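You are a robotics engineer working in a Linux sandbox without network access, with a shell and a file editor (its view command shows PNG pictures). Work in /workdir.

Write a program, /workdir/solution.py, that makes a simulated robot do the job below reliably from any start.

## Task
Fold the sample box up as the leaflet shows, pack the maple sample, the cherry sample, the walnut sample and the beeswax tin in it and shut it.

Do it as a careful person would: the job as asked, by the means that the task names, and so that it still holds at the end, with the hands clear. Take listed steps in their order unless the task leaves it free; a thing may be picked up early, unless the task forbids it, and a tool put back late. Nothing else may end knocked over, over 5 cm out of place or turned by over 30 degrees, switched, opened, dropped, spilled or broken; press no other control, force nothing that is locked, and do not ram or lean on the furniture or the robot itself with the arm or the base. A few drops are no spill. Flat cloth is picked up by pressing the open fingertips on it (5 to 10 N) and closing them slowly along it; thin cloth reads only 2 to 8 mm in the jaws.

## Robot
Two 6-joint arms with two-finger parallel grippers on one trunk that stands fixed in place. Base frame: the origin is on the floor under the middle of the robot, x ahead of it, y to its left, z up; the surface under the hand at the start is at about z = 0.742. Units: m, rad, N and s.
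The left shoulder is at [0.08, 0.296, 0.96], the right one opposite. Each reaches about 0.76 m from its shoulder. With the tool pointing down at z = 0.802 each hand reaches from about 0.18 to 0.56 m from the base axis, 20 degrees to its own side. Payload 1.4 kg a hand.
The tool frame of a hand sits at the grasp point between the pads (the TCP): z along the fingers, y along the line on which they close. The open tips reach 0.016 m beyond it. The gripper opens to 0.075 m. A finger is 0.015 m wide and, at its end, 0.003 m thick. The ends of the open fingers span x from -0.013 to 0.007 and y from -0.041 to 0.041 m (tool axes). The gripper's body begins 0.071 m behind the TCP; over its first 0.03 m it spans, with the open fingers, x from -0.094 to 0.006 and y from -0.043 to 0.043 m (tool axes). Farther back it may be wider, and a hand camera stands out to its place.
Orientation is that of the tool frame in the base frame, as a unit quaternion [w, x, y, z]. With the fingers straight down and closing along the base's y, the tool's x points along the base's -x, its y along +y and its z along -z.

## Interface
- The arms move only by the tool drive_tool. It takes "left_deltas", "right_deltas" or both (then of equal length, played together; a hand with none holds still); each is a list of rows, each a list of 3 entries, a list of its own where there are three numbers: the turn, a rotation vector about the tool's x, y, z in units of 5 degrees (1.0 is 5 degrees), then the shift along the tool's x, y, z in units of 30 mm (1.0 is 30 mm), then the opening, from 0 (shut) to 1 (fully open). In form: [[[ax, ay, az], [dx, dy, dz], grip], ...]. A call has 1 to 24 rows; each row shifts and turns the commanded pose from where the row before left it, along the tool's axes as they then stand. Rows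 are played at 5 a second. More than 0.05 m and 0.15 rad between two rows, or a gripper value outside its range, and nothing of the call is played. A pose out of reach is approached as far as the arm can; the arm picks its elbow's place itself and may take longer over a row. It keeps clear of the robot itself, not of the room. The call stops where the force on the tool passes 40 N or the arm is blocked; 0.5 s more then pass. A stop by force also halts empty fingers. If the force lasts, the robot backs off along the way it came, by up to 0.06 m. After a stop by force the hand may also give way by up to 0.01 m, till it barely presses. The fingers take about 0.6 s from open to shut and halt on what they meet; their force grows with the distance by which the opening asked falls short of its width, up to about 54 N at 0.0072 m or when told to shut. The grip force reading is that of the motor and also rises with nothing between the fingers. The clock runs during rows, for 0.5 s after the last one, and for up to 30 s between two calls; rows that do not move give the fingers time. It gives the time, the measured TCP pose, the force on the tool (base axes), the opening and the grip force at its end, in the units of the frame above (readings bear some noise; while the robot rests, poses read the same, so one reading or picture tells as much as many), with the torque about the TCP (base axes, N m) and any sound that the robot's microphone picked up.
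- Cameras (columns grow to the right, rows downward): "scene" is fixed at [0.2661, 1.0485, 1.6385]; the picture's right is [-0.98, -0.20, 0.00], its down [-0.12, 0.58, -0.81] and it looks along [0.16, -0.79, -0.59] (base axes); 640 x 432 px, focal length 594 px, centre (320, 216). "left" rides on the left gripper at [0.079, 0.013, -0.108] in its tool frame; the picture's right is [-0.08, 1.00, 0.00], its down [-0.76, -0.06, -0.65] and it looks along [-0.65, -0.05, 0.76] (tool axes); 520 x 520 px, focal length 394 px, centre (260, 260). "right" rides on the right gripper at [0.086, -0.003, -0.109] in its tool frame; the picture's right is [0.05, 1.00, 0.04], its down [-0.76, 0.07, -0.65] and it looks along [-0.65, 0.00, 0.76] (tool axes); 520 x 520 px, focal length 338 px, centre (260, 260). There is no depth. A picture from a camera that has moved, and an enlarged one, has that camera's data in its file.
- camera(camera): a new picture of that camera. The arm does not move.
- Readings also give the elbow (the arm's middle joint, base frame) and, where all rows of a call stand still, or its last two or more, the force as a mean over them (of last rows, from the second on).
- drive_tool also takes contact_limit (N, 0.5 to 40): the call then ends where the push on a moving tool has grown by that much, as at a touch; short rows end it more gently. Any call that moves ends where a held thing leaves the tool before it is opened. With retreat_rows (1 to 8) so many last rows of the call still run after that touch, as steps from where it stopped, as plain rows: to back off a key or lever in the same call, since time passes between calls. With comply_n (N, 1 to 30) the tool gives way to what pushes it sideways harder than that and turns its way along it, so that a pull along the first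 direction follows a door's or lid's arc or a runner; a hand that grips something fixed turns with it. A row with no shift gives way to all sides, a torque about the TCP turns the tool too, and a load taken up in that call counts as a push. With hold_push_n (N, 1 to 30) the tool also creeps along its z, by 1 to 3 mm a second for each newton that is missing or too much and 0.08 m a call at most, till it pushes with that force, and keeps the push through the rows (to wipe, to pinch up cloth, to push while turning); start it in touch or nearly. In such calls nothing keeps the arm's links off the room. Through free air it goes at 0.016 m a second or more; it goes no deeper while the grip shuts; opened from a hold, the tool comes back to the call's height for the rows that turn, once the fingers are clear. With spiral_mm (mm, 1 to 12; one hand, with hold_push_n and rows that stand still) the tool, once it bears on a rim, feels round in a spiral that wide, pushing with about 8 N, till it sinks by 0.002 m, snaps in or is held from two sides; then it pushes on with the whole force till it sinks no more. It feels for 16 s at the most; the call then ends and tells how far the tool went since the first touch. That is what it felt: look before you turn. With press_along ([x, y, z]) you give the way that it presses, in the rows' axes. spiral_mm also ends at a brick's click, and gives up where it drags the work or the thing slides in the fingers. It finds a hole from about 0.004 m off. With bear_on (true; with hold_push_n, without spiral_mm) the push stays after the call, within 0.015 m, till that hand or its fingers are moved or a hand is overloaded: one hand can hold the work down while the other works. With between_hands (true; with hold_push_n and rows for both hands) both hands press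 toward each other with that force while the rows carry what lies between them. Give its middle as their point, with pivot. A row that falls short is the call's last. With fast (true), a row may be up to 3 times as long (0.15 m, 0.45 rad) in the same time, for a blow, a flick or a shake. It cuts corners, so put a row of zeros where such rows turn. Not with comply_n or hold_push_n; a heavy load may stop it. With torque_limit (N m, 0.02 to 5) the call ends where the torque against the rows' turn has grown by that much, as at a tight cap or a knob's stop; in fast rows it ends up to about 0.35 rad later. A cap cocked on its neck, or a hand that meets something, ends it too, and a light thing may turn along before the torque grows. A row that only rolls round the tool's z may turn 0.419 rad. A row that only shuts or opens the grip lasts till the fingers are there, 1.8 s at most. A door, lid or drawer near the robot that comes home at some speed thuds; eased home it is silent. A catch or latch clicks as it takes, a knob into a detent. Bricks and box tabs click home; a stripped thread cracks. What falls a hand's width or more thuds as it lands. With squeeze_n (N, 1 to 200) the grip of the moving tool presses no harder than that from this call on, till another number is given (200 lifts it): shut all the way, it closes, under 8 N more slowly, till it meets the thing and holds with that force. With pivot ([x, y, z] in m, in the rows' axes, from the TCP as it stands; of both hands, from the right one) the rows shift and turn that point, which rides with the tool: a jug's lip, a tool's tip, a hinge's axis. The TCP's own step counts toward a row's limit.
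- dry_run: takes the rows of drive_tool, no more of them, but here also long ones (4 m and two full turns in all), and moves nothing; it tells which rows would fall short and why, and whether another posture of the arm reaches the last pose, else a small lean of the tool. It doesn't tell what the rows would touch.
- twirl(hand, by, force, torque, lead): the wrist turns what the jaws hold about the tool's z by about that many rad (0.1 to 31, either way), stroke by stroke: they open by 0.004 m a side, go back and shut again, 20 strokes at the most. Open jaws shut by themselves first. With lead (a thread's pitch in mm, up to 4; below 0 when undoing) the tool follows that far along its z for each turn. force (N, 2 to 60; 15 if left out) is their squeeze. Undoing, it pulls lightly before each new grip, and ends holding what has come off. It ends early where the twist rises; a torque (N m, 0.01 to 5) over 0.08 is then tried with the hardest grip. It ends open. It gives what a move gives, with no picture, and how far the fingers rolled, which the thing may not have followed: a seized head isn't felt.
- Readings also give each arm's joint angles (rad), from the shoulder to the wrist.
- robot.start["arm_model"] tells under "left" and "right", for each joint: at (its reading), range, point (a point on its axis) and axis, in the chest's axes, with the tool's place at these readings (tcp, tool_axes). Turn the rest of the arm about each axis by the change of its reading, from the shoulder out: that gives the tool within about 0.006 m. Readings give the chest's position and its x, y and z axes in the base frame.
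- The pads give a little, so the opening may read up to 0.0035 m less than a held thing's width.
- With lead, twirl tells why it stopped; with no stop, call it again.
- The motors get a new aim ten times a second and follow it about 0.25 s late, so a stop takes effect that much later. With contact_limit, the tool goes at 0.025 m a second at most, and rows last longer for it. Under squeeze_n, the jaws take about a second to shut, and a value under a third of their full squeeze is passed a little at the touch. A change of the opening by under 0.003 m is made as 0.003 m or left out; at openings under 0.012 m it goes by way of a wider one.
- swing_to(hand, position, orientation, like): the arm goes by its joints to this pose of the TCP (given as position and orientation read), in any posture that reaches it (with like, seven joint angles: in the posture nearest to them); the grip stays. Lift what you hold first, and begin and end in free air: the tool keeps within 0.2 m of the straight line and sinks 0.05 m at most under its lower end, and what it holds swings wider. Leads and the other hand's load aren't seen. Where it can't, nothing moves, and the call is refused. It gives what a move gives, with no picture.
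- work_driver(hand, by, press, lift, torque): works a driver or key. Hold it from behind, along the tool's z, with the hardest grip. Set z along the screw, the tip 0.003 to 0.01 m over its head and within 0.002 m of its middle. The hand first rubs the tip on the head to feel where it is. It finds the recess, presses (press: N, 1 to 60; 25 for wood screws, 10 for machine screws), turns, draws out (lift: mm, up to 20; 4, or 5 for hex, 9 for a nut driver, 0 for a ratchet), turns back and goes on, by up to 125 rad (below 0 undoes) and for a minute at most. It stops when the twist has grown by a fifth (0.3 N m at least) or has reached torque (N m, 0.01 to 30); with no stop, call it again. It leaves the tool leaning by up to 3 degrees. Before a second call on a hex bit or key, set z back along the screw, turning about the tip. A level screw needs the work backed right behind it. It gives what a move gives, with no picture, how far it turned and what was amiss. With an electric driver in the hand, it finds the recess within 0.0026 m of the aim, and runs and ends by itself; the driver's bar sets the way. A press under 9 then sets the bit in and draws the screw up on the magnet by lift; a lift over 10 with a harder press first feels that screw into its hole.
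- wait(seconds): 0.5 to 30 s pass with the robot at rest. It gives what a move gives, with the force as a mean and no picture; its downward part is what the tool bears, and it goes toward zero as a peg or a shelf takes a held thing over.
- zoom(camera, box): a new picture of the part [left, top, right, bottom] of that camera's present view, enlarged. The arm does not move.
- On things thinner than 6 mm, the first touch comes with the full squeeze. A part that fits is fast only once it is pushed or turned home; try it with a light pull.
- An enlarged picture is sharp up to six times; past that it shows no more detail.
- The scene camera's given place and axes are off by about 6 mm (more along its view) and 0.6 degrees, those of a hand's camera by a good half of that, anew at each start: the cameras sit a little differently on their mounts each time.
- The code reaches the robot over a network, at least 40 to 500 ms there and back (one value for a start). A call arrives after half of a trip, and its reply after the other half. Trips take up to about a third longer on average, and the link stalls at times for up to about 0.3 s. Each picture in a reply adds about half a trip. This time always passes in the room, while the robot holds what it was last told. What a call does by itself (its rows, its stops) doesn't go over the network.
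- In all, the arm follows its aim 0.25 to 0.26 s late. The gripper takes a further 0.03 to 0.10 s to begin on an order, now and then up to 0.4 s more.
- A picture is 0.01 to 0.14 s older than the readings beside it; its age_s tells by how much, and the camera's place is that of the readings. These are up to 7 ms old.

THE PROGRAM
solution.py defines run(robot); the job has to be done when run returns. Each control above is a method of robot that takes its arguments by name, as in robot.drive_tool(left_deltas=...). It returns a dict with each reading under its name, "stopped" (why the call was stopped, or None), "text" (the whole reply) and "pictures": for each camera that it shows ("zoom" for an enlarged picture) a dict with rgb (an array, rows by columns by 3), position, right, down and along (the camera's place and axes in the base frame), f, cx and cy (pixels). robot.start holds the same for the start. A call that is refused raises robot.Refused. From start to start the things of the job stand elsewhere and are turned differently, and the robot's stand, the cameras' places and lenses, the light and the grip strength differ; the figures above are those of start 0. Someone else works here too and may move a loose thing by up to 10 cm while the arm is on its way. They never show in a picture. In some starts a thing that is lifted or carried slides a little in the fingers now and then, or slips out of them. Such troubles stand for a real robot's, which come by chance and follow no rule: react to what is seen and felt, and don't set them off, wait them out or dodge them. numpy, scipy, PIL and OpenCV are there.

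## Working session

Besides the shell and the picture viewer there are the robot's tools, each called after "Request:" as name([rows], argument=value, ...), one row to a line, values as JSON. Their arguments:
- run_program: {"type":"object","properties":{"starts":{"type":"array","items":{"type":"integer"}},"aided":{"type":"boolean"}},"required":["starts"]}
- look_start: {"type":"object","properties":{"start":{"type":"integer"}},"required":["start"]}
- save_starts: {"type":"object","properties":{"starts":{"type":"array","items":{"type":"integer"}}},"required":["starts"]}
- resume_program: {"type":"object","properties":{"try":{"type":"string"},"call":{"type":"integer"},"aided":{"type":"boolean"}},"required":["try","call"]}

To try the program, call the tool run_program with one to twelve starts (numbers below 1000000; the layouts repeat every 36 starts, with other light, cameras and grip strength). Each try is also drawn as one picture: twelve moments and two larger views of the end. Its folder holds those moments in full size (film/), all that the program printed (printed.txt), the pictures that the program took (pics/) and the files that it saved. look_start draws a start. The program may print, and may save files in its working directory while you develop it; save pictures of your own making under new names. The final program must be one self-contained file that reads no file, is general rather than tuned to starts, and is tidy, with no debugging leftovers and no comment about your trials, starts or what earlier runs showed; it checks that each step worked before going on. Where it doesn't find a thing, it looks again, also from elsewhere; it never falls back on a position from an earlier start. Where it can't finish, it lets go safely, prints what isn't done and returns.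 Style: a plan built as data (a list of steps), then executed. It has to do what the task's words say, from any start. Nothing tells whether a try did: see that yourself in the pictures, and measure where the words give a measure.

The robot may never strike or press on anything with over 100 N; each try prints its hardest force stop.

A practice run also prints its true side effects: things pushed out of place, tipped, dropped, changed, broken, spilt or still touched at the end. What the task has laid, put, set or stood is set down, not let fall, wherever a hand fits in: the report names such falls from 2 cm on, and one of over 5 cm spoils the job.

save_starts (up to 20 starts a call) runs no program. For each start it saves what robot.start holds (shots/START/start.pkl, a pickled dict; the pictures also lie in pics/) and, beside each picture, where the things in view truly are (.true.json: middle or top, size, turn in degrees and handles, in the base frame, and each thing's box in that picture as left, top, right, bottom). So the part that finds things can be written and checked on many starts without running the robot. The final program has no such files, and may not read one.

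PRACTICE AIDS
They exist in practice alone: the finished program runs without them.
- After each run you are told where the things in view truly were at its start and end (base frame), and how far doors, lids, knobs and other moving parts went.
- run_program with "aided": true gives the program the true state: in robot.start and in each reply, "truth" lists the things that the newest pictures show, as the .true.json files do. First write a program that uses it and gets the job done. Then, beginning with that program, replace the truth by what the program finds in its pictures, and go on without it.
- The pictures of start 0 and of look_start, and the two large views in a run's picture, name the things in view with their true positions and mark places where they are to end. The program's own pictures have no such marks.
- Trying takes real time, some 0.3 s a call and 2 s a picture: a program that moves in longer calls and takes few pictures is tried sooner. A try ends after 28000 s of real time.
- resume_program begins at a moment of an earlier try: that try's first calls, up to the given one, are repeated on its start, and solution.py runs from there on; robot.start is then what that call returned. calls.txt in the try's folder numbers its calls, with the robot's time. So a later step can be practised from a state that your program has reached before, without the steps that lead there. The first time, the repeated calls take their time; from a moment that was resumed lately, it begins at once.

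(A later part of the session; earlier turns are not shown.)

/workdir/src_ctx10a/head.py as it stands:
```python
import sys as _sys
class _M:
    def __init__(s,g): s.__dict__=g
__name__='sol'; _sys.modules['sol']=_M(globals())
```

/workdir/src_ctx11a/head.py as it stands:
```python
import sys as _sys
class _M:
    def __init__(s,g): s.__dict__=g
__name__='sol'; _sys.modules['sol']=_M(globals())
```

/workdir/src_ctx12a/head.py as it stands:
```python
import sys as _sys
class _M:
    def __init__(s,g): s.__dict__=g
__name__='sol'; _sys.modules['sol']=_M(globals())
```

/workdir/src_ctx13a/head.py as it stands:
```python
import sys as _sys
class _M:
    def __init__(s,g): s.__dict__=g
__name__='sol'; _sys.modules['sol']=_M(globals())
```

```bash
cd /workdir && cat src/pack.py src/plan.py
```

```text
    # ------------------------------------------------------------ handling the things to pack

    def workplace(self, station):
        """The pose of the box at a station."""
        (frontward, least, from_rim), near = STATIONS[station], self.carton.near
        ahead = next(x for x in np.arange(least, 1, CELL)
                     if self.tabletop.from_rim[tuple(cells(np.array([(x, -0.1), (x, 0.1)])).T)].min() > from_rim or x > 0.55)
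        return pose(turn(EZ, 90 + 90 * near), (ahead, near * frontward, self.carton.place[2, 3]))

    def hand_for(self, name):
        return HANDS[int(self.items[name].place[1, 3] < 0)]

    def update_items(self, views):
        """Moves the known things to where these pictures show them; tells which were seen."""
        def unlike(pair):
            known, seen = self.items[pair[0]], pair[1]
            return min(known.distance(seen), 0.05) / 0.25 + np.linalg.norm(np.log(known.colour / seen.colour))

        matched = {}
        for name, item in sorted(itertools.product(self.items, self.items_in(views)), key=unlike):
            if (name not in matched and name not in self.packed and item not in matched.values()
                    and item.is_round == self.items[name].is_round and unlike((name, item)) < 0.7):
                print('    seen', name, (item.place[:2, 3] - self.items[name].place[:2, 3]) * 1000, '%.2f' % unlike((name, item)), item.size[0] * 1000 // 1) #D
                matched[name], self.items[name].place = item, item.place
        return list(matched)

    def find_item(self, name):
        """Looks for a thing from above its last place, then all over the table."""
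        hand, point = self.hand_for(name), self.items[name].place[:3, 3]
        self.viewpoint(hand, point, self.rig.arms[hand].chain.points[0] - point)
        if name in self.update_items([self.rig.look(hand)]):
            return
        self.park(other_hand(hand))
        for hands, jitter in (([hand], 0), ([other_hand(hand)], 0), (HANDS, 0.25)):
            if name in self.update_items(self.overview(hands, jitter)):
                return
        raise Failure(f"the {name} isn't found")

    def plan_carry(self, hand, name, places):
        """Picks one of the places (cost, pose) and a grasp, as the tool's pose in the thing's frame, that suits it."""
        item, options = self.items[name], []
        neighbours = [other.block() for other in self.items.values() if other is not item]
        for heading, lean in itertools.product(range(0, 360, 30 if item.is_round else 180), range(-50, 31, 10)):
            R = turn(EZ, heading) @ tool_axes(-EZ, EX) @ turn(EY, lean)
            grasp = tip_at(R, (0.005 + 0.005 * abs(R[2, 0])) * EZ)
            taking = [item.place @ grasp @ STAND_OFF, item.place @ grasp, raised(item.place @ grasp, 0.04)]
            tips = np.column_stack([apply(taking[1], [TIP + side * (item.size[1] / 2 + 0.01) * EY for side in (1, -1)]), [0.003] * 2])
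            crowding = max(0, 0.004 - min(block.clearance(tips) for block in neighbours)) * 1e4
            if self.postures(hand, taking):
                for cost, place in places:
                    place = place @ pose(turn(EZ, -heading))
                    options.append(Option(cost + abs(lean) / 2 + crowding, taking + [raised(place @ grasp, 0.07), place @ grasp], (grasp, place)))
        option = self.choose(hand, options, item.size[1], but=[*self.items, *ROLLED, "near back ear", "far back ear"])
        return option.postures, *option.detail

    def take(self, name, places):
        """Picks a thing up and carries it to above one of the places. Gives the hand, the grasp and that place."""
        item, rig = self.items[name], self.rig
        for _ in range(5):
            hand, expected = self.hand_for(name), item.place
            self.park(other_hand(hand))
            try:
                postures, grasp, place = self.plan_carry(hand, name, places)
            except Failure:
                self.draw_closer(hand, name)
                continue
            self.set_gap(hand, 0.075)
            self.travel(hand, postures[0])
            if name not in self.update_items([rig.look(hand)]):
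                self.find_item(name)
            item.place = min((item.place @ pose(turn(EZ, angle)) for angle in range(0, 360, 1 if item.is_round else 180)),
                             key=lambda turned: abs(difference(expected, turned)[5]))
            if np.linalg.norm(difference(expected, item.place) * (1, 1, 0, 0, 0, 0.1)) > 0.025:
                continue
            self.travel(hand, postures[0])
            T, wide = item.place @ grasp, min(0.075, item.size[1] + 0.022)
            rig.move({hand: [Goal(raised(T, 0.03), opening=wide), Goal(T)]}, speed=0.08)
            self.settle(hand, Goal(T), 0.002)
            rig.move({hand: Goal(rig.aim(hand), opening=0)}, rest=5, squeeze_n=22)
            grasp = pose(None, EY * -apply(inverse(item.place) @ rig.tool(hand), TIP)) @ inverse(item.place) @ rig.tool(hand)
            rig.move({hand: Goal(raised(T, 0.04))}, speed=0.08)
            print('    took', name, 'gap %.1f' % (rig.gap(hand) * 1000), apply(grasp, TIP) * 1000) #D
            if self.grips(hand, name):
                item.size = item.size * (1 if item.is_round else rig.gap(hand) / item.size[1])
                rig.arms[hand].held = item.balls(inverse(grasp))
                self.carried = name
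                self.travel(hand, postures[3])
                return hand, grasp, place
        raise Failure(f"the {name} can't be picked up")

    def grips(self, hand, name):
        return abs(self.rig.gap(hand) - self.items[name].size[1]) < 0.008

    def put(self, name, hand, grasp, place, spare):
        """Lowers the held thing onto a place, opens the jaws by so much and rises."""
        rig, T = self.rig, place @ grasp
        rig.move({hand: Goal(raised(T, 0.06))}, speed=0.08)
        self.settle(hand, Goal(raised(T, 0.06)))
        lowered = raised(rig.aim(hand), -0.0615)
        if not self.grips(hand, name):
            raise Failure(f"the {name} has slipped out of the fingers")
        rig.move({hand: [Goal(raised(lowered, 0.02)), Goal(lowered, rows=3)]}, speed=0.05)
        s1(self, hand, tag='put') #D
        rig.move({hand: [Goal(lowered, opening=rig.gap(hand) + spare), Goal(lowered, rows=5), Goal(raised(lowered, 0.07))]},
                 speed=0.06, squeeze_n=200)
        self.items[name].place, self.carried, rig.arms[hand].held = place, None, np.zeros((0, 4))

    def draw_closer(self, hand, name):
        """Drags a thing that is too far off for a grasp toward the shoulder, with the fingertips on its top."""
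        item, rig = self.items[name], self.rig
        home = (rig.arms[hand].chain.points[0] - item.place[:3, 3]) * (1, 1, 0)
        spot = apply(item.place, item.size * (0.25 * (item.place[:3, 0] @ unit(home)), 0, 1))
        options = []
        for aside, length in itertools.product(range(-45, 46, 15), (0.06, 0.1, 0.14)):
            pull = turn(EZ, aside) @ unit(home)
            track = np.vstack([item.balls(pose(None, pull * length * share) @ item.place) for share in (0.33, 0.67, 1)])
            room = min(thing.clearance(track - (0, 0, 0.008, 0)) for thing in self.low_things([name])[1:] + [self.tabletop])
            options.append((abs(np.linalg.norm(home - pull * length) - 0.45) + 10 * max(0, 0.012 - room), aside, pull * length))
        pull = min(options)[2]
        options = [Option(cost, [tip_at(R, point) for point in (spot + 0.03 * EZ, spot, spot + pull, spot + pull + 0.05 * EZ)])
                   for cost, R in self.leanings(hand, spot, 60)]
        option = self.choose(hand, options, but=[name])
        self.approach(hand, option, 0)
        _, first, last, above = option.poses
        force = 3 * unit(pull) - 7 * EZ
        rig.move({hand: [Goal(first), Goal(first, -7 * EZ, TIP), Goal(first, force, TIP), Goal(last, force, TIP), Goal(last), Goal(above)]}, speed=0.05)
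        print('    dragged', name, pull * 1000) #D
        item.place = pose(None, pull) @ item.place
        self.find_item(name)

    def clear_bench(self):
        """Sets the things to pack down within easy reach and out of the way of the folding."""
        places = [*map(self.workplace, STATIONS)]
        needed = [Block(place, (-0.06, -0.24, -1), (0.06, 0.38, 1)) for place in places[1:]]
        places += [blend(self.carton.place, places[0], share) for share in (0.15, 0.4, 0.7)]
        needed += [Block(place, (-u, front, -1), (u, back, 1)) for place in places
                   for u, front, back in ((0.16, -0.16, 0.28), (0.11, -0.21, 0.345))]

        def reach(name, point):
            return np.linalg.norm((point - self.rig.arms[self.hand_for(name)].chain.points[0])[:2])

        def in_the_way(name, place, margin):
            return min(block.clearance(self.items[name].balls(place)) for block in needed) < margin

        def free_spots(name, heading, margin):
            item, others, spots = self.items[name], self.low_things([name])[1:], []
            for point in GROUND[42::3, ::2].reshape(-1, 3) + self.table * EZ:
                place = pose(turn(EZ, heading), point)
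                if (0.22 < reach(name, point) < 0.54 and self.tabletop.room(item.corners(place)) > 0.008 + margin
                        and not in_the_way(name, place, margin)
                        and min(thing.clearance(item.balls(place)) for thing in others) > 0.016 + margin):
                    spots.append((100 * (abs(point[1]) + abs(point[0] - 0.33)), place))
            return [(cost, place @ pose(turn(EZ, angle))) for cost, place in sorted(spots, key=lambda spot: spot[0])[:100:10]
                    for angle in range(0, 360, 90 if item.is_round else 180)]

        tended = set()
        for _ in range(8):
            names = [name for name, item in self.items.items() if in_the_way(name, item.place, -0.02 * (name in tended))
                     or reach(name, item.place[:3, 3]) > 0.48 and name not in tended]
            if not names:
                return
            name = min(names, key=lambda name: reach(name, self.items[name].place[:3, 3]))
            spots = free_spots(name, 0, 0.012) or sum((free_spots(name, heading, 0) for heading in (0, 45, 90, 135)), [])
            if spots:
                self.put(name, *self.take(name, spots), 0.018)
                print('  staged', name, self.items[name].place[:2, 3] * 1000) #D
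            tended.add(name)
        raise Failure("the things to pack stay in the way")

    def berth(self, name):
        """Where a thing goes in the box: the samples in a row from the front, the tin beside them, all clear of the wings."""
        (length, width, _), across = 1000 * self.items[SAMPLES[0]].size, 1000 * self.items[TIN].size[0]
        end = 88 - (176 - length - across) / 3
        lidwards = dict(zip(SAMPLES, (-54 + width / 2, -45 + 1.5 * width, 72 - width / 2)))
        spot = (across / 2 - end, -15) if name == TIN else (0 if name == SAMPLES[2] else end - length / 2, lidwards[name])
        return pose(self.carton.place[:3, :3], self.carton.at(*spot, 1.5))

    def pack(self, name):
        """Sets a thing down in the open box."""
        carton = self.carton
        if name in self.packed:
            return
        self.free_hands()
        before = carton.place
        hand, grasp, place = self.take(name, [(0, self.berth(name) @ pose(turn(EZ, angle))) for angle in (0, 180)])
        self.recheck(hand)
        self.put(name, hand, grasp, carton.place @ inverse(before) @ place, 0.0036)
        self.packed[name] = inverse(carton.place) @ self.items[name].place
        peek(self, hand, 'packed'); items_truth(self) #D

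    def close_ranks(self):
        """Pushes the first two samples together toward the front wall, leaving a slot for the flap."""
        rig, carton, width = self.rig, self.carton, 1000 * self.items[SAMPLES[0]].size[1]
        hand, nearer = min(HANDS, key=lambda hand: abs(rig.tool(hand)[1, 3])), carton.measure(self.berth(SAMPLES[0])[:3, 3])[0]
        first, last = 2 * width - 34, 2 * width - 62 + 1.2 * (43 - width)
        option = self.choose(hand, [Option(cost, [tip_at(R, carton.at(nearer, *spot)) for spot in ((first, 70), (first, 9), (last, 9))])
                                    for cost, R in Crease(carton, "back wall").straddles()])
        self.approach(hand, option, 0)
        moved = self.recheck(hand)
        above, behind, ahead = (moved @ T for T in option.poses)
        rig.move({hand: [Goal(raised(behind, 0.02)), Goal(behind)]}, speed=0.06)
        pushing = Goal(ahead, carton.way(0, -0.4, 0), TIP)
        rig.move({hand: pushing}, speed=0.03, rest=1)
        self.settle(hand, pushing)
        s1(self, hand, tag='pushed') #D
        reached = carton.measure(apply(rig.tool(hand), TIP))[1]
        rig.move({hand: [Goal(behind), Goal(above)]}, speed=0.06)
        peek(self, hand, 'packed'); items_truth(self) #D
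        if reached > last + 4:
            raise Failure("the samples don't close up")


# ---------------------------------------------------------------- the plan

def spots(nearers, lidwards, best, per_cm=2.5):
    """Places on the box (cost, mm nearer, mm lidward), dearer with their distance from the best one."""
    return [(per_cm * np.hypot(u - best[0], v - best[1]) / 10, u, v) for u in nearers for v in lidwards]


def walls(names, alongs, best):
    """Places at which to clasp these walls, in mm along them."""
    across = {"near side": 96.5, "far side": -96.5, "front wall": -78, "flap": 285.5}
    return {name: [(abs(along - best) / 10, *((across[name], along) if name in SIDES else (along, across[name])))
                   for along in alongs] for name in names}


SIDES = ("near side", "far side")
LAGS = (0, 0.3, 0.6, 0.9)
FRONT_WALL = walls(["front wall"], (-30, 0, 30), 0)
ON_BASE = spots((-35, 0, 35), (15, 40, 60), (0, 0))
ON_LID = spots((-35, 0, 35), (155, 175, 200), (0, 210))
ALONG_MIDDLE = spots((0,), (50, 110, 160, 210), (0, 50), 0.4)
ALONG_SIDE = spots((0,), (-68, -45, -20), (0, 0), 1.5)
ALONG_WING = spots((0,), (235, 252), (0, 225), 1.5)
ALONG_FLAP = spots((-40, 0, 40), (300,), (0, 300), 1.5)

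# Each step: what it does, the method that does it, and that method's arguments.
PLAN = [
    ("find the blank and the things to pack", Job.look_around),
    ("set the things to pack aside", Job.clear_bench),
    ("bring the blank within reach", Job.slide, "first"),
    ("measure the arms against the blank", Job.recalibrate),
    ("start the near side", Job.prise, "near side", spots((0,), (45, 64), (0, 50), 1), spots((0,), (-68, -50), (0, -50), 1)),
    ("fold up the near side", Job.fold, "front", "near side", ALONG_SIDE, ON_BASE, 157, 78),
    ("draw the blank nearer", Job.slide, "front"),
    ("start the far side", Job.lever, "front", "far side", spots((-120, -128), (30, 50, 68), (-110, 30), 3),
     walls(["near side"], (-62, -40, -20), 0), 46, LAGS),
    ("fold up the far side", Job.fold, "front", "far side", ALONG_SIDE, ON_BASE, 166, 84),
    ("set the near side upright", Job.fold, "front", "near side", ALONG_SIDE, ON_BASE, 160, 84),
    ("turn in the far front ear", Job.tuck, "front", "far front ear", ALONG_MIDDLE),
    ("turn in the near front ear", Job.tuck, "front", "near front ear", ALONG_MIDDLE),
    ("start the front wall", Job.lever, "lid", "wall top", spots((-40, 0, 40), (-127,), (0, -127), 1), walls(SIDES, (0, 20, 40, 62), 20), 50, LAGS),
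    ("roll the front wall over the ears and lock it", Job.roll_front, ON_BASE),
    ("bring the lid within reach", Job.slide, "back"),
    ("turn in the far back ear", Job.nip, "far back ear", walls(["near side", "front wall"], (-45, -20), 0)),
    ("turn in the near back ear", Job.nip, "near back ear", walls(["far side", "front wall"], (-45, -20), 0)),
    ("start the flap", Job.lever, "front", "flap", spots((-40, 0, 40), (304, 312), (0, 300), 1), walls(SIDES, (-30, 0, 30, 55), 30), 42, LAGS),
    ("start the near wing", Job.lever, "front", "near wing", spots((114, 122), (200, 225, 250), (105, 215), 2),
     walls(["far side", "front wall"], (-30, 0, 30), 0), 46),
    ("start the far wing", Job.lever, "front", "far wing", spots((-114, -122), (200, 225, 250), (-105, 215), 2),
     walls(["near side", "front wall"], (0, 30, 60), 20), 43),
    ("fold up the back wall", Job.raise_back, FRONT_WALL),
    ("lay the lid back", Job.lay_back, FRONT_WALL),
    ("fold in the near wing", Job.fold, "lid", "near wing", ALONG_WING, ON_LID, 177, 88, 96),
    ("fold in the far wing", Job.fold, "lid", "far wing", ALONG_WING, ON_LID, 177, 88, 96),
    ("fold in the flap", Job.fold, "lid", "flap", ALONG_FLAP, ON_LID, 88, 37),
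    ("lift the lid off the table", Job.hoist, "back wall", ON_BASE, walls(["flap"], (-30, 0, 30), 0), 46),
    ("pack the maple sample", Job.pack, "maple sample"),
    ("pack the cherry sample", Job.pack, "cherry sample"),
    ("push the two samples together", Job.close_ranks),
    ("pack the walnut sample", Job.pack, "walnut sample"),
    ("pack the beeswax tin", Job.pack, "beeswax tin"),
    ("bring the lid over and tuck its flap in", Job.tuck_flap),
    ("press the lid shut", Job.press_lid),
]
```

```bash
cd /workdir && cat src/shut.py src/dev.py o2
```

```text
    # ------------------------------------------------------------ the back wall and the lid

    def lidding(self, R, wall, lid, share=1.0):
        """The goal for shut fingers that hold back wall and lid at these angles, their tips a little past the free edge."""
        carton, front = self.carton, self.carton.way(0, -1, 0)
        steep = 180 - self.ajar() + carton.angles["flap"] > 46
        name, lidward, angle = ("lid", 0.2855, wall + lid) if steep else ("flap", 0.328, wall + lid + 25)
        T = carton.frames({"back wall": wall, "lid": lid, "flap": carton.angles["flap"] + 10 * share})[name]
        edge = apply(T, (0, lidward, -CARD / 2))
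        depth = min(np.interp(angle, (40, 90), (0.025, 0.032)), 1.1 * ((edge - corner_drop(R))[2] - self.table - 0.005))
        rise = np.interp(wall + lid, (60, 140), (30, -50))
        force = share * np.interp(wall + lid, (20, 60), (2, 1.2)) * (cosd(rise) * front + sind(rise) * EZ)
        corner = TIP + np.sign(R[:, 1] @ front) * 0.003 * EY
        return Goal(tip_at(R, edge + depth * (sind(28) * front - cosd(28) * EZ if angle < 62 else -T[:3, 1]), corner), force, corner)

    def lifting(self, R, stages):
        """The goals for a hand that comes down behind the lid and takes it through those stages that lie ahead."""
        carton = self.carton
        touching = self.lidding(R, carton.angles["back wall"], carton.angles["lid"], 0).pose
        return ([Goal(pose(None, carton.way(0, 0.012 + 0.6 * up, up)) @ touching) for up in (0.055, 0)]
                + [self.lidding(R, *stage) for stage in stages[:-1] if sum(stage) > 178 - self.ajar()] + [self.lidding(R, *stages[-1])])

    def slanted(self, lidward, lean):
        """(Cost, orientation) of a hand that leans along the box, its fingers pointing toward the lid (1) or the front (-1)."""
        tilt = turn(np.cross(self.carton.way(0, lidward, 0), EZ), lean)
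        for side, aside in itertools.product((1, -1), (0, 15, -15, 30, -30)):
            yield abs(aside) / 2, tilt @ tool_axes(-EZ, self.carton.way(side, 0, 0)) @ turn(EY, aside)

    def lifters(self, stages):
        options = [Option(cost, [goal.pose for goal in self.lifting(R, stages)], R) for cost, R in self.slanted(-1, 50)]
        return self.feasible(self.hand("lid"), options, but=self.carton.carried_by("back wall"))

    def raise_back(self, handles, least=30):
        """Folds the back wall up against the ears; let go, it springs about half way back."""
        hand, carton = self.hand("lid"), self.carton
        if carton.angles["back wall"] >= least:
            return
        self.free_hands()
        option = self.hold_by(other_hand(hand), handles, self.lifters(RISING))
        R = option.detail
        self.approach(hand, option, 0, joining=True)
        self.recheck(hand)
        self.unsure = {"back wall": (10, 92), "lid": (-5, 90)}
        self.rig.move({hand: self.lifting(R, RISING)}, speed=0.06, rest=7)
        s1(self, hand); peek(self, tag='lid') #D
        peek(self, other_hand(hand), 'lid') #D
        eased = [self.lidding(R, *stage) for stage in ((72, 9, 0.5), (52, 3, 0), (30, 0, 0))]
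        self.rig.move({hand: eased + [Goal(pose(None, carton.way(0, 0.04, 0.05)) @ eased[-1].pose)]}, speed=0.08, rest=1)
        carton.angles.update({"back wall": 39, "lid": 5})
        self.inspect(other_hand(hand))
        if carton.angles["back wall"] < least:
            raise Failure("the back wall doesn't come up")

    def lay_back(self, handles, most=20):
        """Bends the lid back down to the table, where its wings and its flap can be folded."""
        hand, rig, carton = self.hand("lid"), self.rig, self.carton

        def goal(R, share, off=0.0, force=0.0):
            T = carton.frames({name: share * carton.angles[name] for name in ("back wall", "lid")})["lid"]
            return Goal(tip_at(R, apply(T, (0, 0.165, CARD / 2 + off)), lowest(R)), -force * T[:3, 2], TIP)

        if 180 - self.ajar() <= most:
            return
        options = [Option(cost, [goal(R, 1, 0.04).pose, goal(R, 1).pose, goal(R, 0).pose], R)
                   for cost, R in self.leanings(hand, carton.at(0, 150, 0), 20)]
        self.free_hands()
        option = self.hold_by(other_hand(hand), handles, self.feasible(hand, options, still=2))
        R = option.detail
        self.approach(hand, option, 0, joining=True)
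        self.recheck(hand)
        self.unsure = {"back wall": (0, 50), "lid": (-10, 25)}
        rig.move({hand: [goal(R, 1), *(goal(R, share, force=2.5 - share) for share in (0.75, 0.5, 0.25)), goal(R, 0, force=12)]}, speed=0.06, rest=3)
        s1(self, hand); peek(self, tag='lid') #D
        rig.move({hand: [goal(R, 0), goal(R, 0.5), goal(R, 1, 0.04)]}, speed=0.08)
        carton.angles.update({"back wall": 10, "lid": 0})
        self.inspect(other_hand(hand))
        if 180 - self.ajar() > most:
            raise Failure("the lid doesn't stay down")

    def ajar(self):
        """By how many degrees the lid stands open."""
        return 180 - self.carton.angles["back wall"] - self.carton.angles["lid"]

    def pinning(self, R, ajar, radius, push, press, gap=0.07):
        """The goal for a hand with one fingertip on the lid, so far from its crease, and the other behind the back wall."""
        carton = self.carton
        point = apply(carton.frames({"back wall": 90, "lid": 90 - ajar})["lid"], (0, 0.1325 + radius, -CARD / 2))
        tip = TIP + np.sign(R[2, 1]) * gap / 2 * EY
        steeper = turn(np.cross(carton.way(0, 1, 0), EZ), 14)
        return Goal(tip_at(steeper @ R, point, tip), carton.way(0, -push, -press), tip, gap)

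    def tucking(self, R, lidward, up, push=0.0, press=0.0, nearer=0.0):
        """The goal for the upper corner of shut fingertips that point at the front of the box."""
        corner = TIP + np.sign(R[2, 1]) * 0.003 * EY
        return Goal(tip_at(R, self.carton.at(nearer, lidward, up), corner), self.carton.way(0, push, -press), corner)

    def guide_flap(self, R, S):
        """Bends the hanging flap in by its edge, a little harder each time, till the other hand can press it down behind the front wall."""
        hand, holder, rig, carton, push = self.hand("front"), self.hand("lid"), self.rig, self.carton, 3.5

        def work(*stages):
            """Gives how far in the guiding fingers have got, and how high the pressing one still is."""
            goals = {hand: [], holder: []}
            for (nearer, lidward, up), force, ajar, press in stages:
                goals[hand].append(self.tucking(R, lidward, up, force, 0, nearer))
                goals[holder].append(self.pinning(S, ajar, 0.055 / cosd(ajar), max(force, 1.5), press))
            rig.move(goals, speed=0.03, rest=1)
            s1(self, hand, goals[hand][-1].point, '%.1f' % push); s1(self, holder, goals[holder][-1].point); peek(self, hand, 'lid') #D
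            guide, presser = (carton.measure(apply(rig.tool(side), way[-1].point)) for side, way in goals.items())
            return guide[1], presser[2]

        work(((0, -116, 68), 0, 24, 3.2), ((0, -100, 68), 0.5, 24, 3.2), ((0, -85, 62), 2.8, 24, 4))
        for _ in range(8):
            short = -71.5 - work(((0, -70, 58), push, 24, 4.5))[0]
            if short < 0 and work(((15, -69, 58), push, 18, 9), ((40, -69, 58), push, 8, 17))[1] < 62:
                rig.move({hand: [self.tucking(R, -82, 60, 0, 0, 25), self.tucking(R, -116, 90)],
                          holder: self.pinning(S, 0, 0.055, 2, 15)}, speed=0.08)
                return
            push += np.clip(0.3 * short, 0.5, 1.5)
        raise Failure("the flap doesn't go in")

    def tuck_flap(self):
        """Brings the lid over with one hand; the other steadies the box, then guides the flap in behind the front wall."""
        hand, holder, rig, carton = self.hand("front"), self.hand("lid"), self.rig, self.carton
        stages, steeper = (*RISING, (90, 30), (90, 45)), turn(np.cross(carton.way(0, -1, 0), EZ), 27)
        if self.ajar() < 13:
            return
        self.free_hands()
        options = [Option(cost, [self.tucking(*stage).pose for stage in ((R, -135, 115), (R, -74, 57), (steeper @ R, -69, 58))], R)
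                   for cost, R in self.slanted(1, 45)]
        lifter, option = self.team(self.lifters(stages), self.feasible(hand, options, but=ROLLED, still=1))
        R, S = option.detail, lifter.detail
        self.approach(holder, lifter, 0)
        self.approach(hand, option, 0, joining=True)
        self.recheck(*HANDS)
        rig.move({hand: [self.tucking(R, -74, *stage) for stage in ((64,), (56,), (57, 1.5, 10))]}, speed=0.06)
        self.unsure = {"back wall": (12, 92), "lid": (5, 95), "flap": (20, 100)}
        rig.move({holder: [*self.lifting(S, stages), self.pinning(S, 43, 0.105, 0.8, 1.6, 0),
                           self.pinning(S, 42, 0.062, 1, 3), self.pinning(S, 33, 0.062, 1.2, 3)]}, speed=0.06)
        rig.move({hand: [self.tucking(R, -74, 57), self.tucking(R, -84, 62), self.tucking(R, -116, 60), self.tucking(steeper @ R, -116, 68)]}, speed=0.1)
        self.guide_flap(steeper @ R, S)
        carton.angles.update({"back wall": 88, "lid": 90, "flap": 88})
        self.let_go(holder); peek(self, hand, 'lid'); rig.robot.wait(seconds=20); peek(self, hand, 'lid') #D
        self.inspect(hand)
        if self.ajar() >= 13:
            raise Failure("the flap doesn't stay behind the front wall")

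    def press_lid(self, most=6):
        """Presses the lid home, where the spring of its flap keeps it."""
        hand, carton = self.hand("front"), self.carton
        if self.ajar() < most:
            return
        options = [Option(cost, [tip_at(R, carton.at(0, -50, up), lowest(R)) for up in (110, 50)])
                   for cost, R in self.leanings(hand, carton.at(0, -50, 50), 30)]
        option = self.choose(hand, options, still=1)
        self.approach(hand, option, 0)
        self.unsure = {"back wall": (40, 92), "lid": (30, 95)}
        T = self.recheck(hand) @ option.poses[1]
        self.rig.move({hand: [Goal(T, -4 * EZ, TIP), Goal(T, carton.way(0, -2, -14), TIP)]}, speed=0.04, rest=3)
        self.unsure = {"back wall": (40, 92), "lid": (30, 95)}
        self.inspect(hand)
        if self.ajar() >= most:
            raise Failure("the lid doesn't stay shut")


import copy, pickle, time, os, traceback
np.set_printoptions(precision=1,suppress=True,linewidth=200)
class Spy:
    """Logs every call."""
    def __init__(s,robot):
        s.robot=robot; s.start=robot.start; s.Refused=robot.Refused; s.log=[]; s.n=0; s.tag=''; s.last=robot.start; s.truth={}; s.job=None
    def __getattr__(s,name):
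        f=getattr(s.robot,name)
        def call(**kw):
            s.n+=1
            r=f(**kw)
            if 'clock' in r:
                if r.get('truth'): s.truth={t['name'].replace('sample box ',''):t for t in r['truth']}
                s.last=r; s.log.append(dict(kind='move',box=angles(s),n=s.n,tag=s.tag,grip={h:a.grip for h,a in s.job.rig.arms.items()} if s.job else None,load={h:a.load for h,a in s.job.rig.arms.items()} if s.job else None,sent={h:a.sent.copy() for h,a in s.job.rig.arms.items()} if s.job else None,aim={h:a.aim.copy() for h,a in s.job.rig.arms.items()} if s.job else None,r={k:v for k,v in r.items() if k not in('pictures','truth')}))
                extra=[l for l in r['text'].split('\n') if not l.startswith(('left_','right_','clock','chest','left joints','right joints','stops so far'))]
                if extra: print('   [%d]'%s.n,' | '.join(extra)[:300])
            for k,p in (r.get('pictures') or {}).items():
                if r.get('truth'): s.truth={t['name'].replace('sample box ',''):t for t in r['truth']}
                s.log.append(dict(kind='pic',n=s.n,cam=kw.get('camera',k),tag=s.tag,pic=p,truth=s.truth,r={k:v for k,v in s.last.items() if k not in('pictures','truth')}))
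            return r
        return call
def angles(spy):
    T=spy.truth; b=T.get('sample box')
    return ' '.join('%s=%g'%(''.join(w[0] for w in n.split()) if n!='lid' else 'lid',t['now']) for n,t in sorted(T.items()) if 'now' in t and abs(t['now'])>1.5)+(' box %s %s tilt %s'%(b['centre'],b['yaw'],b['tilt']) if b else '')
def checkpoint(job,name):
    spy=job.rig.robot; job.rig.robot=None
    pickle.dump((job,spy.n,spy.start),open('ck_%s.pkl'%name,'wb')); job.rig.robot=spy
    print('CHECKPOINT',name,'call',spy.n,'clock',spy.last['clock'])
def restore(spy,path,later=None):
    import glob
    job,n,start=pickle.load(open(glob.glob('/workdir/runs/'+path.replace('/','*/ck_')+'.pkl')[0],'rb'))
    job.rig.robot=spy; job.rig.reply=spy.start if 'clock' in spy.start else job.rig.reply; spy.last=job.rig.reply; spy.start=start; spy.n=n; spy.job=job
    for k,v in Job(type('R',(),dict(start=start))).__dict__.items(): job.__dict__.setdefault(k,v)
    for a in job.rig.arms.values(): a.__dict__.setdefault('adrift',False)
    if job.carton: job.carton.panels=Carton(job.carton.place).panels
    if job.carton and job.carton.locked: job.carton.angles.update({'wall top':81,'inner wall':98.5,'near side':89.5,'far side':89.5}); job.carton.locked|={'near side','far side'}
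    if later:
        r,n=later.split(':'); spy.n=int(n); e=[e for e in pickle.load(open(glob.glob('/workdir/runs/'+r+'*/log.pkl')[0],'rb'))['log'] if e['kind']=='move' and e['n']<=int(n)][-1]
        job.rig.reply=spy.last=e['r']
        for h,a in job.rig.arms.items(): a.sent=e['sent'][h]; a.aim=e['aim'][h]; a.grip=e.get('grip',{}).get(h,min(1,e['r'][h+'_finger_gap']/.075)); a.load=e.get('load',{}).get(h,np.zeros(6))
    return job
def run(robot):
    spy=Spy(robot)
    try: main(spy)
    except Exception: traceback.print_exc(file=_sys.stdout)
    finally:
        pickle.dump(dict(start=spy.start,log=spy.log),open('log.pkl','wb'))
        print(' '*2400)


def tname(c,n):
    n=n.replace('near','right' if c.near>0 else 'left').replace('far','left' if c.near>0 else 'right')
    return n.replace('wing','lid wing').replace('flap','lid flap')
def short(n): return ''.join(w[0] for w in n.split()) if ' ' in n and 'wing' not in n else n.replace('ear ','').replace('ar ','')
def report(job,views,before,unsure,reach,tally,c):
    spy=job.rig.robot; T={}
    for e in [e for e in spy.log if e['kind']=='pic'][-len(views):]: T.update(e['truth'])
    spy.log.append(dict(kind='watch',n=spy.n,before=before,after=copy.deepcopy(c),places=[v.place for v in views],hidden=[np.packbits(v.hidden) for v in views],unsure=unsure,reach=reach,truth=T))
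    out=[]
    for n,a in c.angles.items():
        t=T.get(tname(c,n),{}).get('now')
        if n in (unsure or {}) or (t is not None and abs(t-a)>3): out.append('%s=%.0f(%s)[%d/%d]'%(short(n),a,t,*tally[n]))
    d=difference(before[0].place,c.place); b=T.get('sample box')
    print('  [%d] watch'%spy.n,' '.join(out),'fit %d/%d'%tuple(sum(tally.values())),'moved',(d[:2]*1000).round(),'%.1f'%np.degrees(d[5]),*(('err',((c.place[:3,3]-b['centre'])*1000).round(),'tilt',b['tilt']) if b else ()))
def peek(job,cam='scene',tag=''):
    spy=job.rig.robot; spy.tag=tag
    if cam=='scene': c=job.carton.corners(); job.rig.look_scene(np.vstack([c,c+0.05*EZ]))
    else: spy.camera(camera=cam)
    spy.tag=''; print(f'  [{spy.n}] {tag}:',angles(spy))
def mm(job,p): return (apply(inverse(job.carton.place),p)*1000*(job.carton.near,1,1)).round(1)
def dirn(job,f): return (job.carton.place[:3,:3].T@f*(job.carton.near,1,1)).round(1)
def s1(job,h,tip=None,tag=''):
    rig=job.rig; tip=TIP if tip is None else tip
    print('   ',tag,h[0],'aim',mm(job,apply(rig.aim(h),tip)),'is',mm(job,apply(rig.tool(h),tip)),'F',dirn(job,rig.reply[h+'_force']),'push',dirn(job,rig.push(h,tip)),'g%.1f'%(rig.gap(h)*1000))
def true_angle(job,n): return job.rig.robot.truth.get(tname(job.carton,n),{}).get('now')
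def steps(job,first,last=None):
    for k,(words,action,*args) in list(enumerate(PLAN))[first:last]:
        t=time.time(); print('STEP',k,words); action(job,*args); checkpoint(job,'s%d'%k); print('   (%.0f s)'%(time.time()-t),angles(job.rig.robot))
def tell(job,what,o,more=''):
    T=o.poses[min(1,len(o.poses)-1)]; f=lambda v:'('+' '.join('%.0f'%x for x in v)+')'
    if job.carton: print('   %s cost %.0f room %.2f at %s lean %.0f z %s q %s q3>%.0f %s'%(what,o.cost,o.room,f(mm(job,apply(T,TIP))),np.degrees(np.arccos(min(1,-T[2,2]))),f(dirn(job,T[:3,2]*100)[:2]),f(np.degrees(o.postures[0])),np.degrees(min(q[2] for q in o.postures)),more),o.detail if isinstance(o.detail,(int,float)) else '')
def items_truth(job):
    T=job.rig.robot.truth; b=T['sample box']; B=pose(turn(EZ,b['yaw']),b['centre'])
    print('    items',[(n[:3],*(apply(inverse(B),T[n]['centre'])*1000*(job.carton.near,1,1)).round().astype(int).tolist(),round((T[n]['yaw']-b['yaw']+90)%180-90)) for n in job.items if n in T],'want',[job.carton.measure(job.berth(n)[:3,3])[:2].round().astype(int).tolist() for n in job.items])
#!/bin/bash
./out ${1:-100} 250 | grep -v "^    *~\|^    [a-z].*(.*)$" | sed -E 's/(fw|iw|lfe|rfe|ls|rs|wt)=(7[89]|8[0-9]|9[0-9])[.0-9]* //g' | cut -c1-${2:-170}
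```

```bash
cd /workdir && for d in runs/073_* runs/072_* ; do echo $d $(stat -c '%w' $d | cut -c12-19) $(stat -c '%y' $d/printed.txt | cut -c12-19) $(ls -t $d/pics | tail -1 | xargs -I{} stat -c '%y' $d/pics/{} | cut -c12-19); done; nproc; free -g; du -sh runs; df -h /workdir | tail -1; cat out; cat outs; cat tools/lib.py | head -80
```

```text
runs/073_start39 00:23:54 00:27:38 00:00:00
runs/073_start43 00:23:40 00:26:24 00:00:00
runs/073_start55 00:23:40 00:25:32 00:00:00
runs/072_start36 00:06:31 00:07:10 00:00:00
runs/072_start39 00:07:27 00:08:06 00:00:00
runs/072_start42 00:06:31 00:07:08 00:00:00
runs/072_start43 00:07:46 00:08:19 00:00:00
runs/072_start45 00:07:09 00:07:49 00:00:00
runs/072_start46 00:06:29 00:07:05 00:00:00
runs/072_start53 00:07:11 00:07:48 00:00:00
runs/072_start55 00:07:09 00:07:44 00:00:00
runs/072_start57 00:06:31 00:07:07 00:00:00
runs/072_start60 00:07:52 00:08:26 00:00:00
runs/072_start62 00:07:43 00:08:19 00:00:00
runs/072_start69 00:07:11 00:07:49 00:00:00
2
               total        used        free      shared  buff/cache   available
Mem:               3           0           3           0           0           3
Swap:              0           0           0
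8.7G	runs
/dev/vda        252G   11G   71G  13% /
#!/bin/bash
date; d=$(ls -d /workdir/runs/* | sort -V | tail -1); echo $d; cut -c1-${2:-220} $d/printed.txt | head -n -1 | tail -${1:-80}
#!/bin/bash
# outs REGEX [width] : grep over all starts of the last run
date; n=$(ls /workdir/runs | sort -V | tail -1 | cut -d_ -f1); for d in /workdir/runs/${n}_*; do echo "== $d"; grep -E "$1" $d/printed.txt | cut -c1-${2:-200}; done
import pickle,glob,json,time,sys
_name=__name__; exec(open('/workdir/src/head.py').read())
_src=''.join(open(f'/workdir/src/{_f}').read() for _f in open('/workdir/src/ORDER').read().split()); open('/tmp/all.py','w').write(_src); exec(compile(_src,'/tmp/all.py','exec'))
sys.modules['sol']=sys.modules['__main__']
np.set_printoptions(precision=2,suppress=True,linewidth=200)
def truth_of(s):
    T={}
    for c in ['scene','left','right']:
        for t in json.load(open(f'/workdir/shots/{s}/pics/000_{c}.true.json'))['things']: T[t['name']]=t
    return T
class Fake:
    def __init__(s,start): s.start=start
def start_of(s): return pickle.load(open(f'/workdir/shots/{s}/start.pkl','rb'))
class Kinematic:
    """Stand-in robot: perfect tracking, no pictures."""
    Refused=RuntimeError
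    def __init__(s,start,last=None):
        s.start=start; s.r=dict(last or start); s.ch={h:Chain(start,h) for h in HANDS}; s.T={h:read_pose(s.r,h) for h in HANDS}; s.q={h:read_joints(s.r,h) for h in HANDS}; s.trace=[]
    def drive_tool(s,**kw):
        r=dict(s.r); n=0
        for h in HANDS:
            for a,d,g in kw.get(h+'_deltas',[]):
                a=np.radians(5)*np.array(a); d=0.03*np.array(d); assert np.linalg.norm(a)<=0.15 and np.linalg.norm(d)<=0.05,(a,d)
                s.T[h]=s.T[h]@pose(rot(a),d); s.q[h],e=s.ch[h].solve(s.T[h],s.q[h]); r[h+'_finger_gap']=g*0.075
                n=len(kw[h+'_deltas'])
            r[h+'_position']=s.T[h][:3,3]; r[h+'_orientation']=np.roll(Rotation.from_matrix(s.T[h][:3,:3]).as_quat(),1); r[h+'_joint angles']=np.insert(s.q[h],2,0); r[h+'_mean force']=[0,0,0]
        r['clock']+=n*0.2+0.8; s.r=r; return r
from PIL import Image, ImageDraw
def tname(c,n):
    n=n.replace('near','right' if c.near>0 else 'left').replace('far','left' if c.near>0 else 'right')
    return n.replace('wing','lid wing').replace('flap','lid flap')
def overlay(c,v,sc=1.0,txt=''):
    im=Image.fromarray(v.rgb.astype(np.uint8)); im=im.resize((int(im.width*sc),int(im.height*sc)),Image.LANCZOS); d=ImageDraw.Draw(im)
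    e=c.edges(v,c.frames(),c.panels)
    for p,s in zip((e[2]+.5)*sc-.5,e[5]): d.rectangle([p[0]-.5,p[1]-.5,p[0]+.6,p[1]+.6],fill=(0,255,0) if s else (0,255,255))
    d.text((3,3),txt,fill='yellow'); return im
def montage(ims,cols,path='/tmp/m.png'):
    w=max(i.width for i in ims);h=max(i.height for i in ims); M=Image.new('RGB',(w*cols,h*((len(ims)+cols-1)//cols)))
    for k,i in enumerate(ims): M.paste(i,((k%cols)*w,(k//cols)*h))
    M.save(path)
import copy
def rundir(r): return sorted(glob.glob('/workdir/runs/%s*'%('' if r=='last' else r)),key=lambda p:int(p.split('/')[-1].split('_')[0]))[-1]
def load_log(r): return pickle.load(open(rundir(r)+'/log.pkl','rb'))['log']
def load_job(p): r,n=p.split('/'); j,n,st=pickle.load(open(rundir(r)+'/ck_%s.pkl'%n,'rb')); j.rig.robot=Fake(st); j.__dict__.update({**Job(Fake(st)).__dict__,**j.__dict__}); j.carton and j.carton.__dict__.update(panels=Carton(j.carton.place).panels); return j
def mm(job,p): return (apply(inverse(job.carton.place),p)*1000*(job.carton.near,1,1)).round(1)
def dirn(job,f): return (job.carton.place[:3,:3].T@f*(job.carton.near,1,1)).round(1)
def explain(job,hand,poses,gap=0.0,but=(),avoid=(),fingers=6):
    arm=job.rig.arms[hand]; ps=job.postures(hand,poses)
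    if ps is None: return 'out of reach'
    B=[arm_balls(arm,q,gap) for q in ps]; names=['table']+[n for n in job.carton.panels if n not in but]+list(job.items)
    low={n:min(t.clearance(b[fingers:]) for b in B) for n,t in zip(names,job.low_things(but))}; n=min(low,key=low.get)
    return 'lim %.1f high %.0f avoid %.0f low %s %.0f q3 %.0f'%(min(min(np.min((q-arm.chain.low)/SAFE_FROM_LOW),np.min((arm.chain.high-q)/SAFE_FROM_HIGH)) for q in ps),1000*min(t.clearance(b) for t in TRUNK+job.leaflet for b in B),1000*min([t.clearance(b) for t in avoid for b in B]+[1]),n,1000*low[n],np.degrees(min(q[2] for q in ps)))
```

```bash
cd /workdir && cat tools/plans.py tools/ed.py tools/show.py; ls tools exp | head -150 | tr '\n' ' '
```

```text
exec(open('/workdir/tools/lib.py').read()); exec('def tell'+open('/workdir/src/dev.py').read().split('def tell')[1].split('\ndef ')[0])
class Stop(Exception): pass
def stop(*a,**k): raise Stop
STATES=[{'near side':88,'near front ear':-20,'near back ear':-20},{'far side':90,'far front ear':-37,'far back ear':-37},{'far front ear':82},{'near front ear':82},dict.fromkeys((*ROLLED,'far front ear','near front ear','near side'),90),{'far back ear':82},{'near back ear':82},{'near wing':97},{'far wing':97},{'flap':72}]
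def staged(k,front,x=0.4,yaw=0):
    job=load_job('076/s3'); job.items={}
    for a in job.rig.arms.values(): a.errors=ERROR_USUAL.copy(); a.adrift=False
    job.carton.place=job.workplace(front); job.carton.place[0,3]=x; job.carton.place=job.carton.place@pose(turn(EZ,yaw))
    for s in STATES[:k]: job.carton.angles.update(s)
    job.approach=job.travel=stop; return job
def attempt(job,action,*args):
    t=time.time()
    try: action(job,*args)
    except Stop: pass
    except Failure as e: print('   FAIL',e)
    return time.time()-t
if _name=='__main__' and len(sys.argv)>1:
  for k in eval(sys.argv[1]):
    words,action,*args=PLAN[k+4]
    for front in eval(sys.argv[2]):
        print(words,front); t=attempt(staged(k,*np.atleast_1d(front)),action,*args)
        if t>8: print('   %.0f s'%t)
def offline(ck):
    job=load_job(ck); job.approach=job.travel=stop; job.free_hands=lambda:None; return job
def sub(f,a,b):
    f='/workdir/src/%s.py'%f; s=open(f).read(); assert s.count(a)==1,(f,a,s.count(a)); open(f,'w').write(s.replace(a,b))
def cut(f,a,b,new):
    """Replaces from a up to (not including) b; b None = end of file."""
    f='/workdir/src/%s.py'%f; s=open(f).read(); assert s.count(a)==1,(f,a,s.count(a)); i=s.index(a); j=len(s) if b is None else s.index(b,i+1); open(f,'w').write(s[:i]+new+s[j:])
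import sys,pickle,glob,re
from PIL import Image, ImageDraw
# usage: show.py run tagregex cols scale [slice]
run=sorted(glob.glob(f'/workdir/runs/{sys.argv[1]}*'))[-1] if sys.argv[1]!='last' else sorted(glob.glob('/workdir/runs/*'),key=lambda p:int(p.split('/')[-1].split('_')[0]))[-1]
_a=sys.argv; exec(open('/workdir/tools/lib.py').read())
L=pickle.load(open(run+'/log.pkl','rb'))['log']
P=[e for e in L if e['kind']=='pic']
sel=[(i,e) for i,e in enumerate(P) if re.search(sys.argv[2],e['cam']+':'+e['tag'])]
if len(sys.argv)>5: sel=eval('sel['+sys.argv[5]+']')
cols=int(sys.argv[3]);sc=float(sys.argv[4])
ims=[Image.fromarray(e['pic']['rgb']) for i,e in sel]
ims=[i.resize((int(i.width*sc),int(i.height*sc)),Image.LANCZOS) for i in ims]
w=max(i.width for i in ims);h=max(i.height for i in ims)
M=Image.new('RGB',(w*cols,h*((len(ims)+cols-1)//cols)));d=ImageDraw.Draw(M)
for k,i in enumerate(ims):
    M.paste(i,((k%cols)*w,(k//cols)*h)); d.text(((k%cols)*w+3,(k//cols)*h+3),f"{sel[k][0]} {sel[k][1]['tag']}",fill=(255,255,0))
M.save('/tmp/m.png'); print(run,len(ims),M.size)
exp: a1.py a2.py a3.py a4.py a5.py b1.py b2.py b3.py b4.py b5.py c1.py c2.py d1.py d2.py d3.py e1.py e2.py e3.py e4.py e5.py e6.py e7.py e8.py  tools: calfit.py calls.py dry.py ed.py edges.pkl edges.py lib.py mont.py over.py plans.py retrack.py show.py stage.py tips.py trace.py watch.py wstat.py 
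```

```bash
cd /workdir && cp -r src src_ctx14a && python3 tools/show.py 114 'packed' 3 0.7
```

```text
/workdir/runs/114_start39 5 (1092, 728)
```

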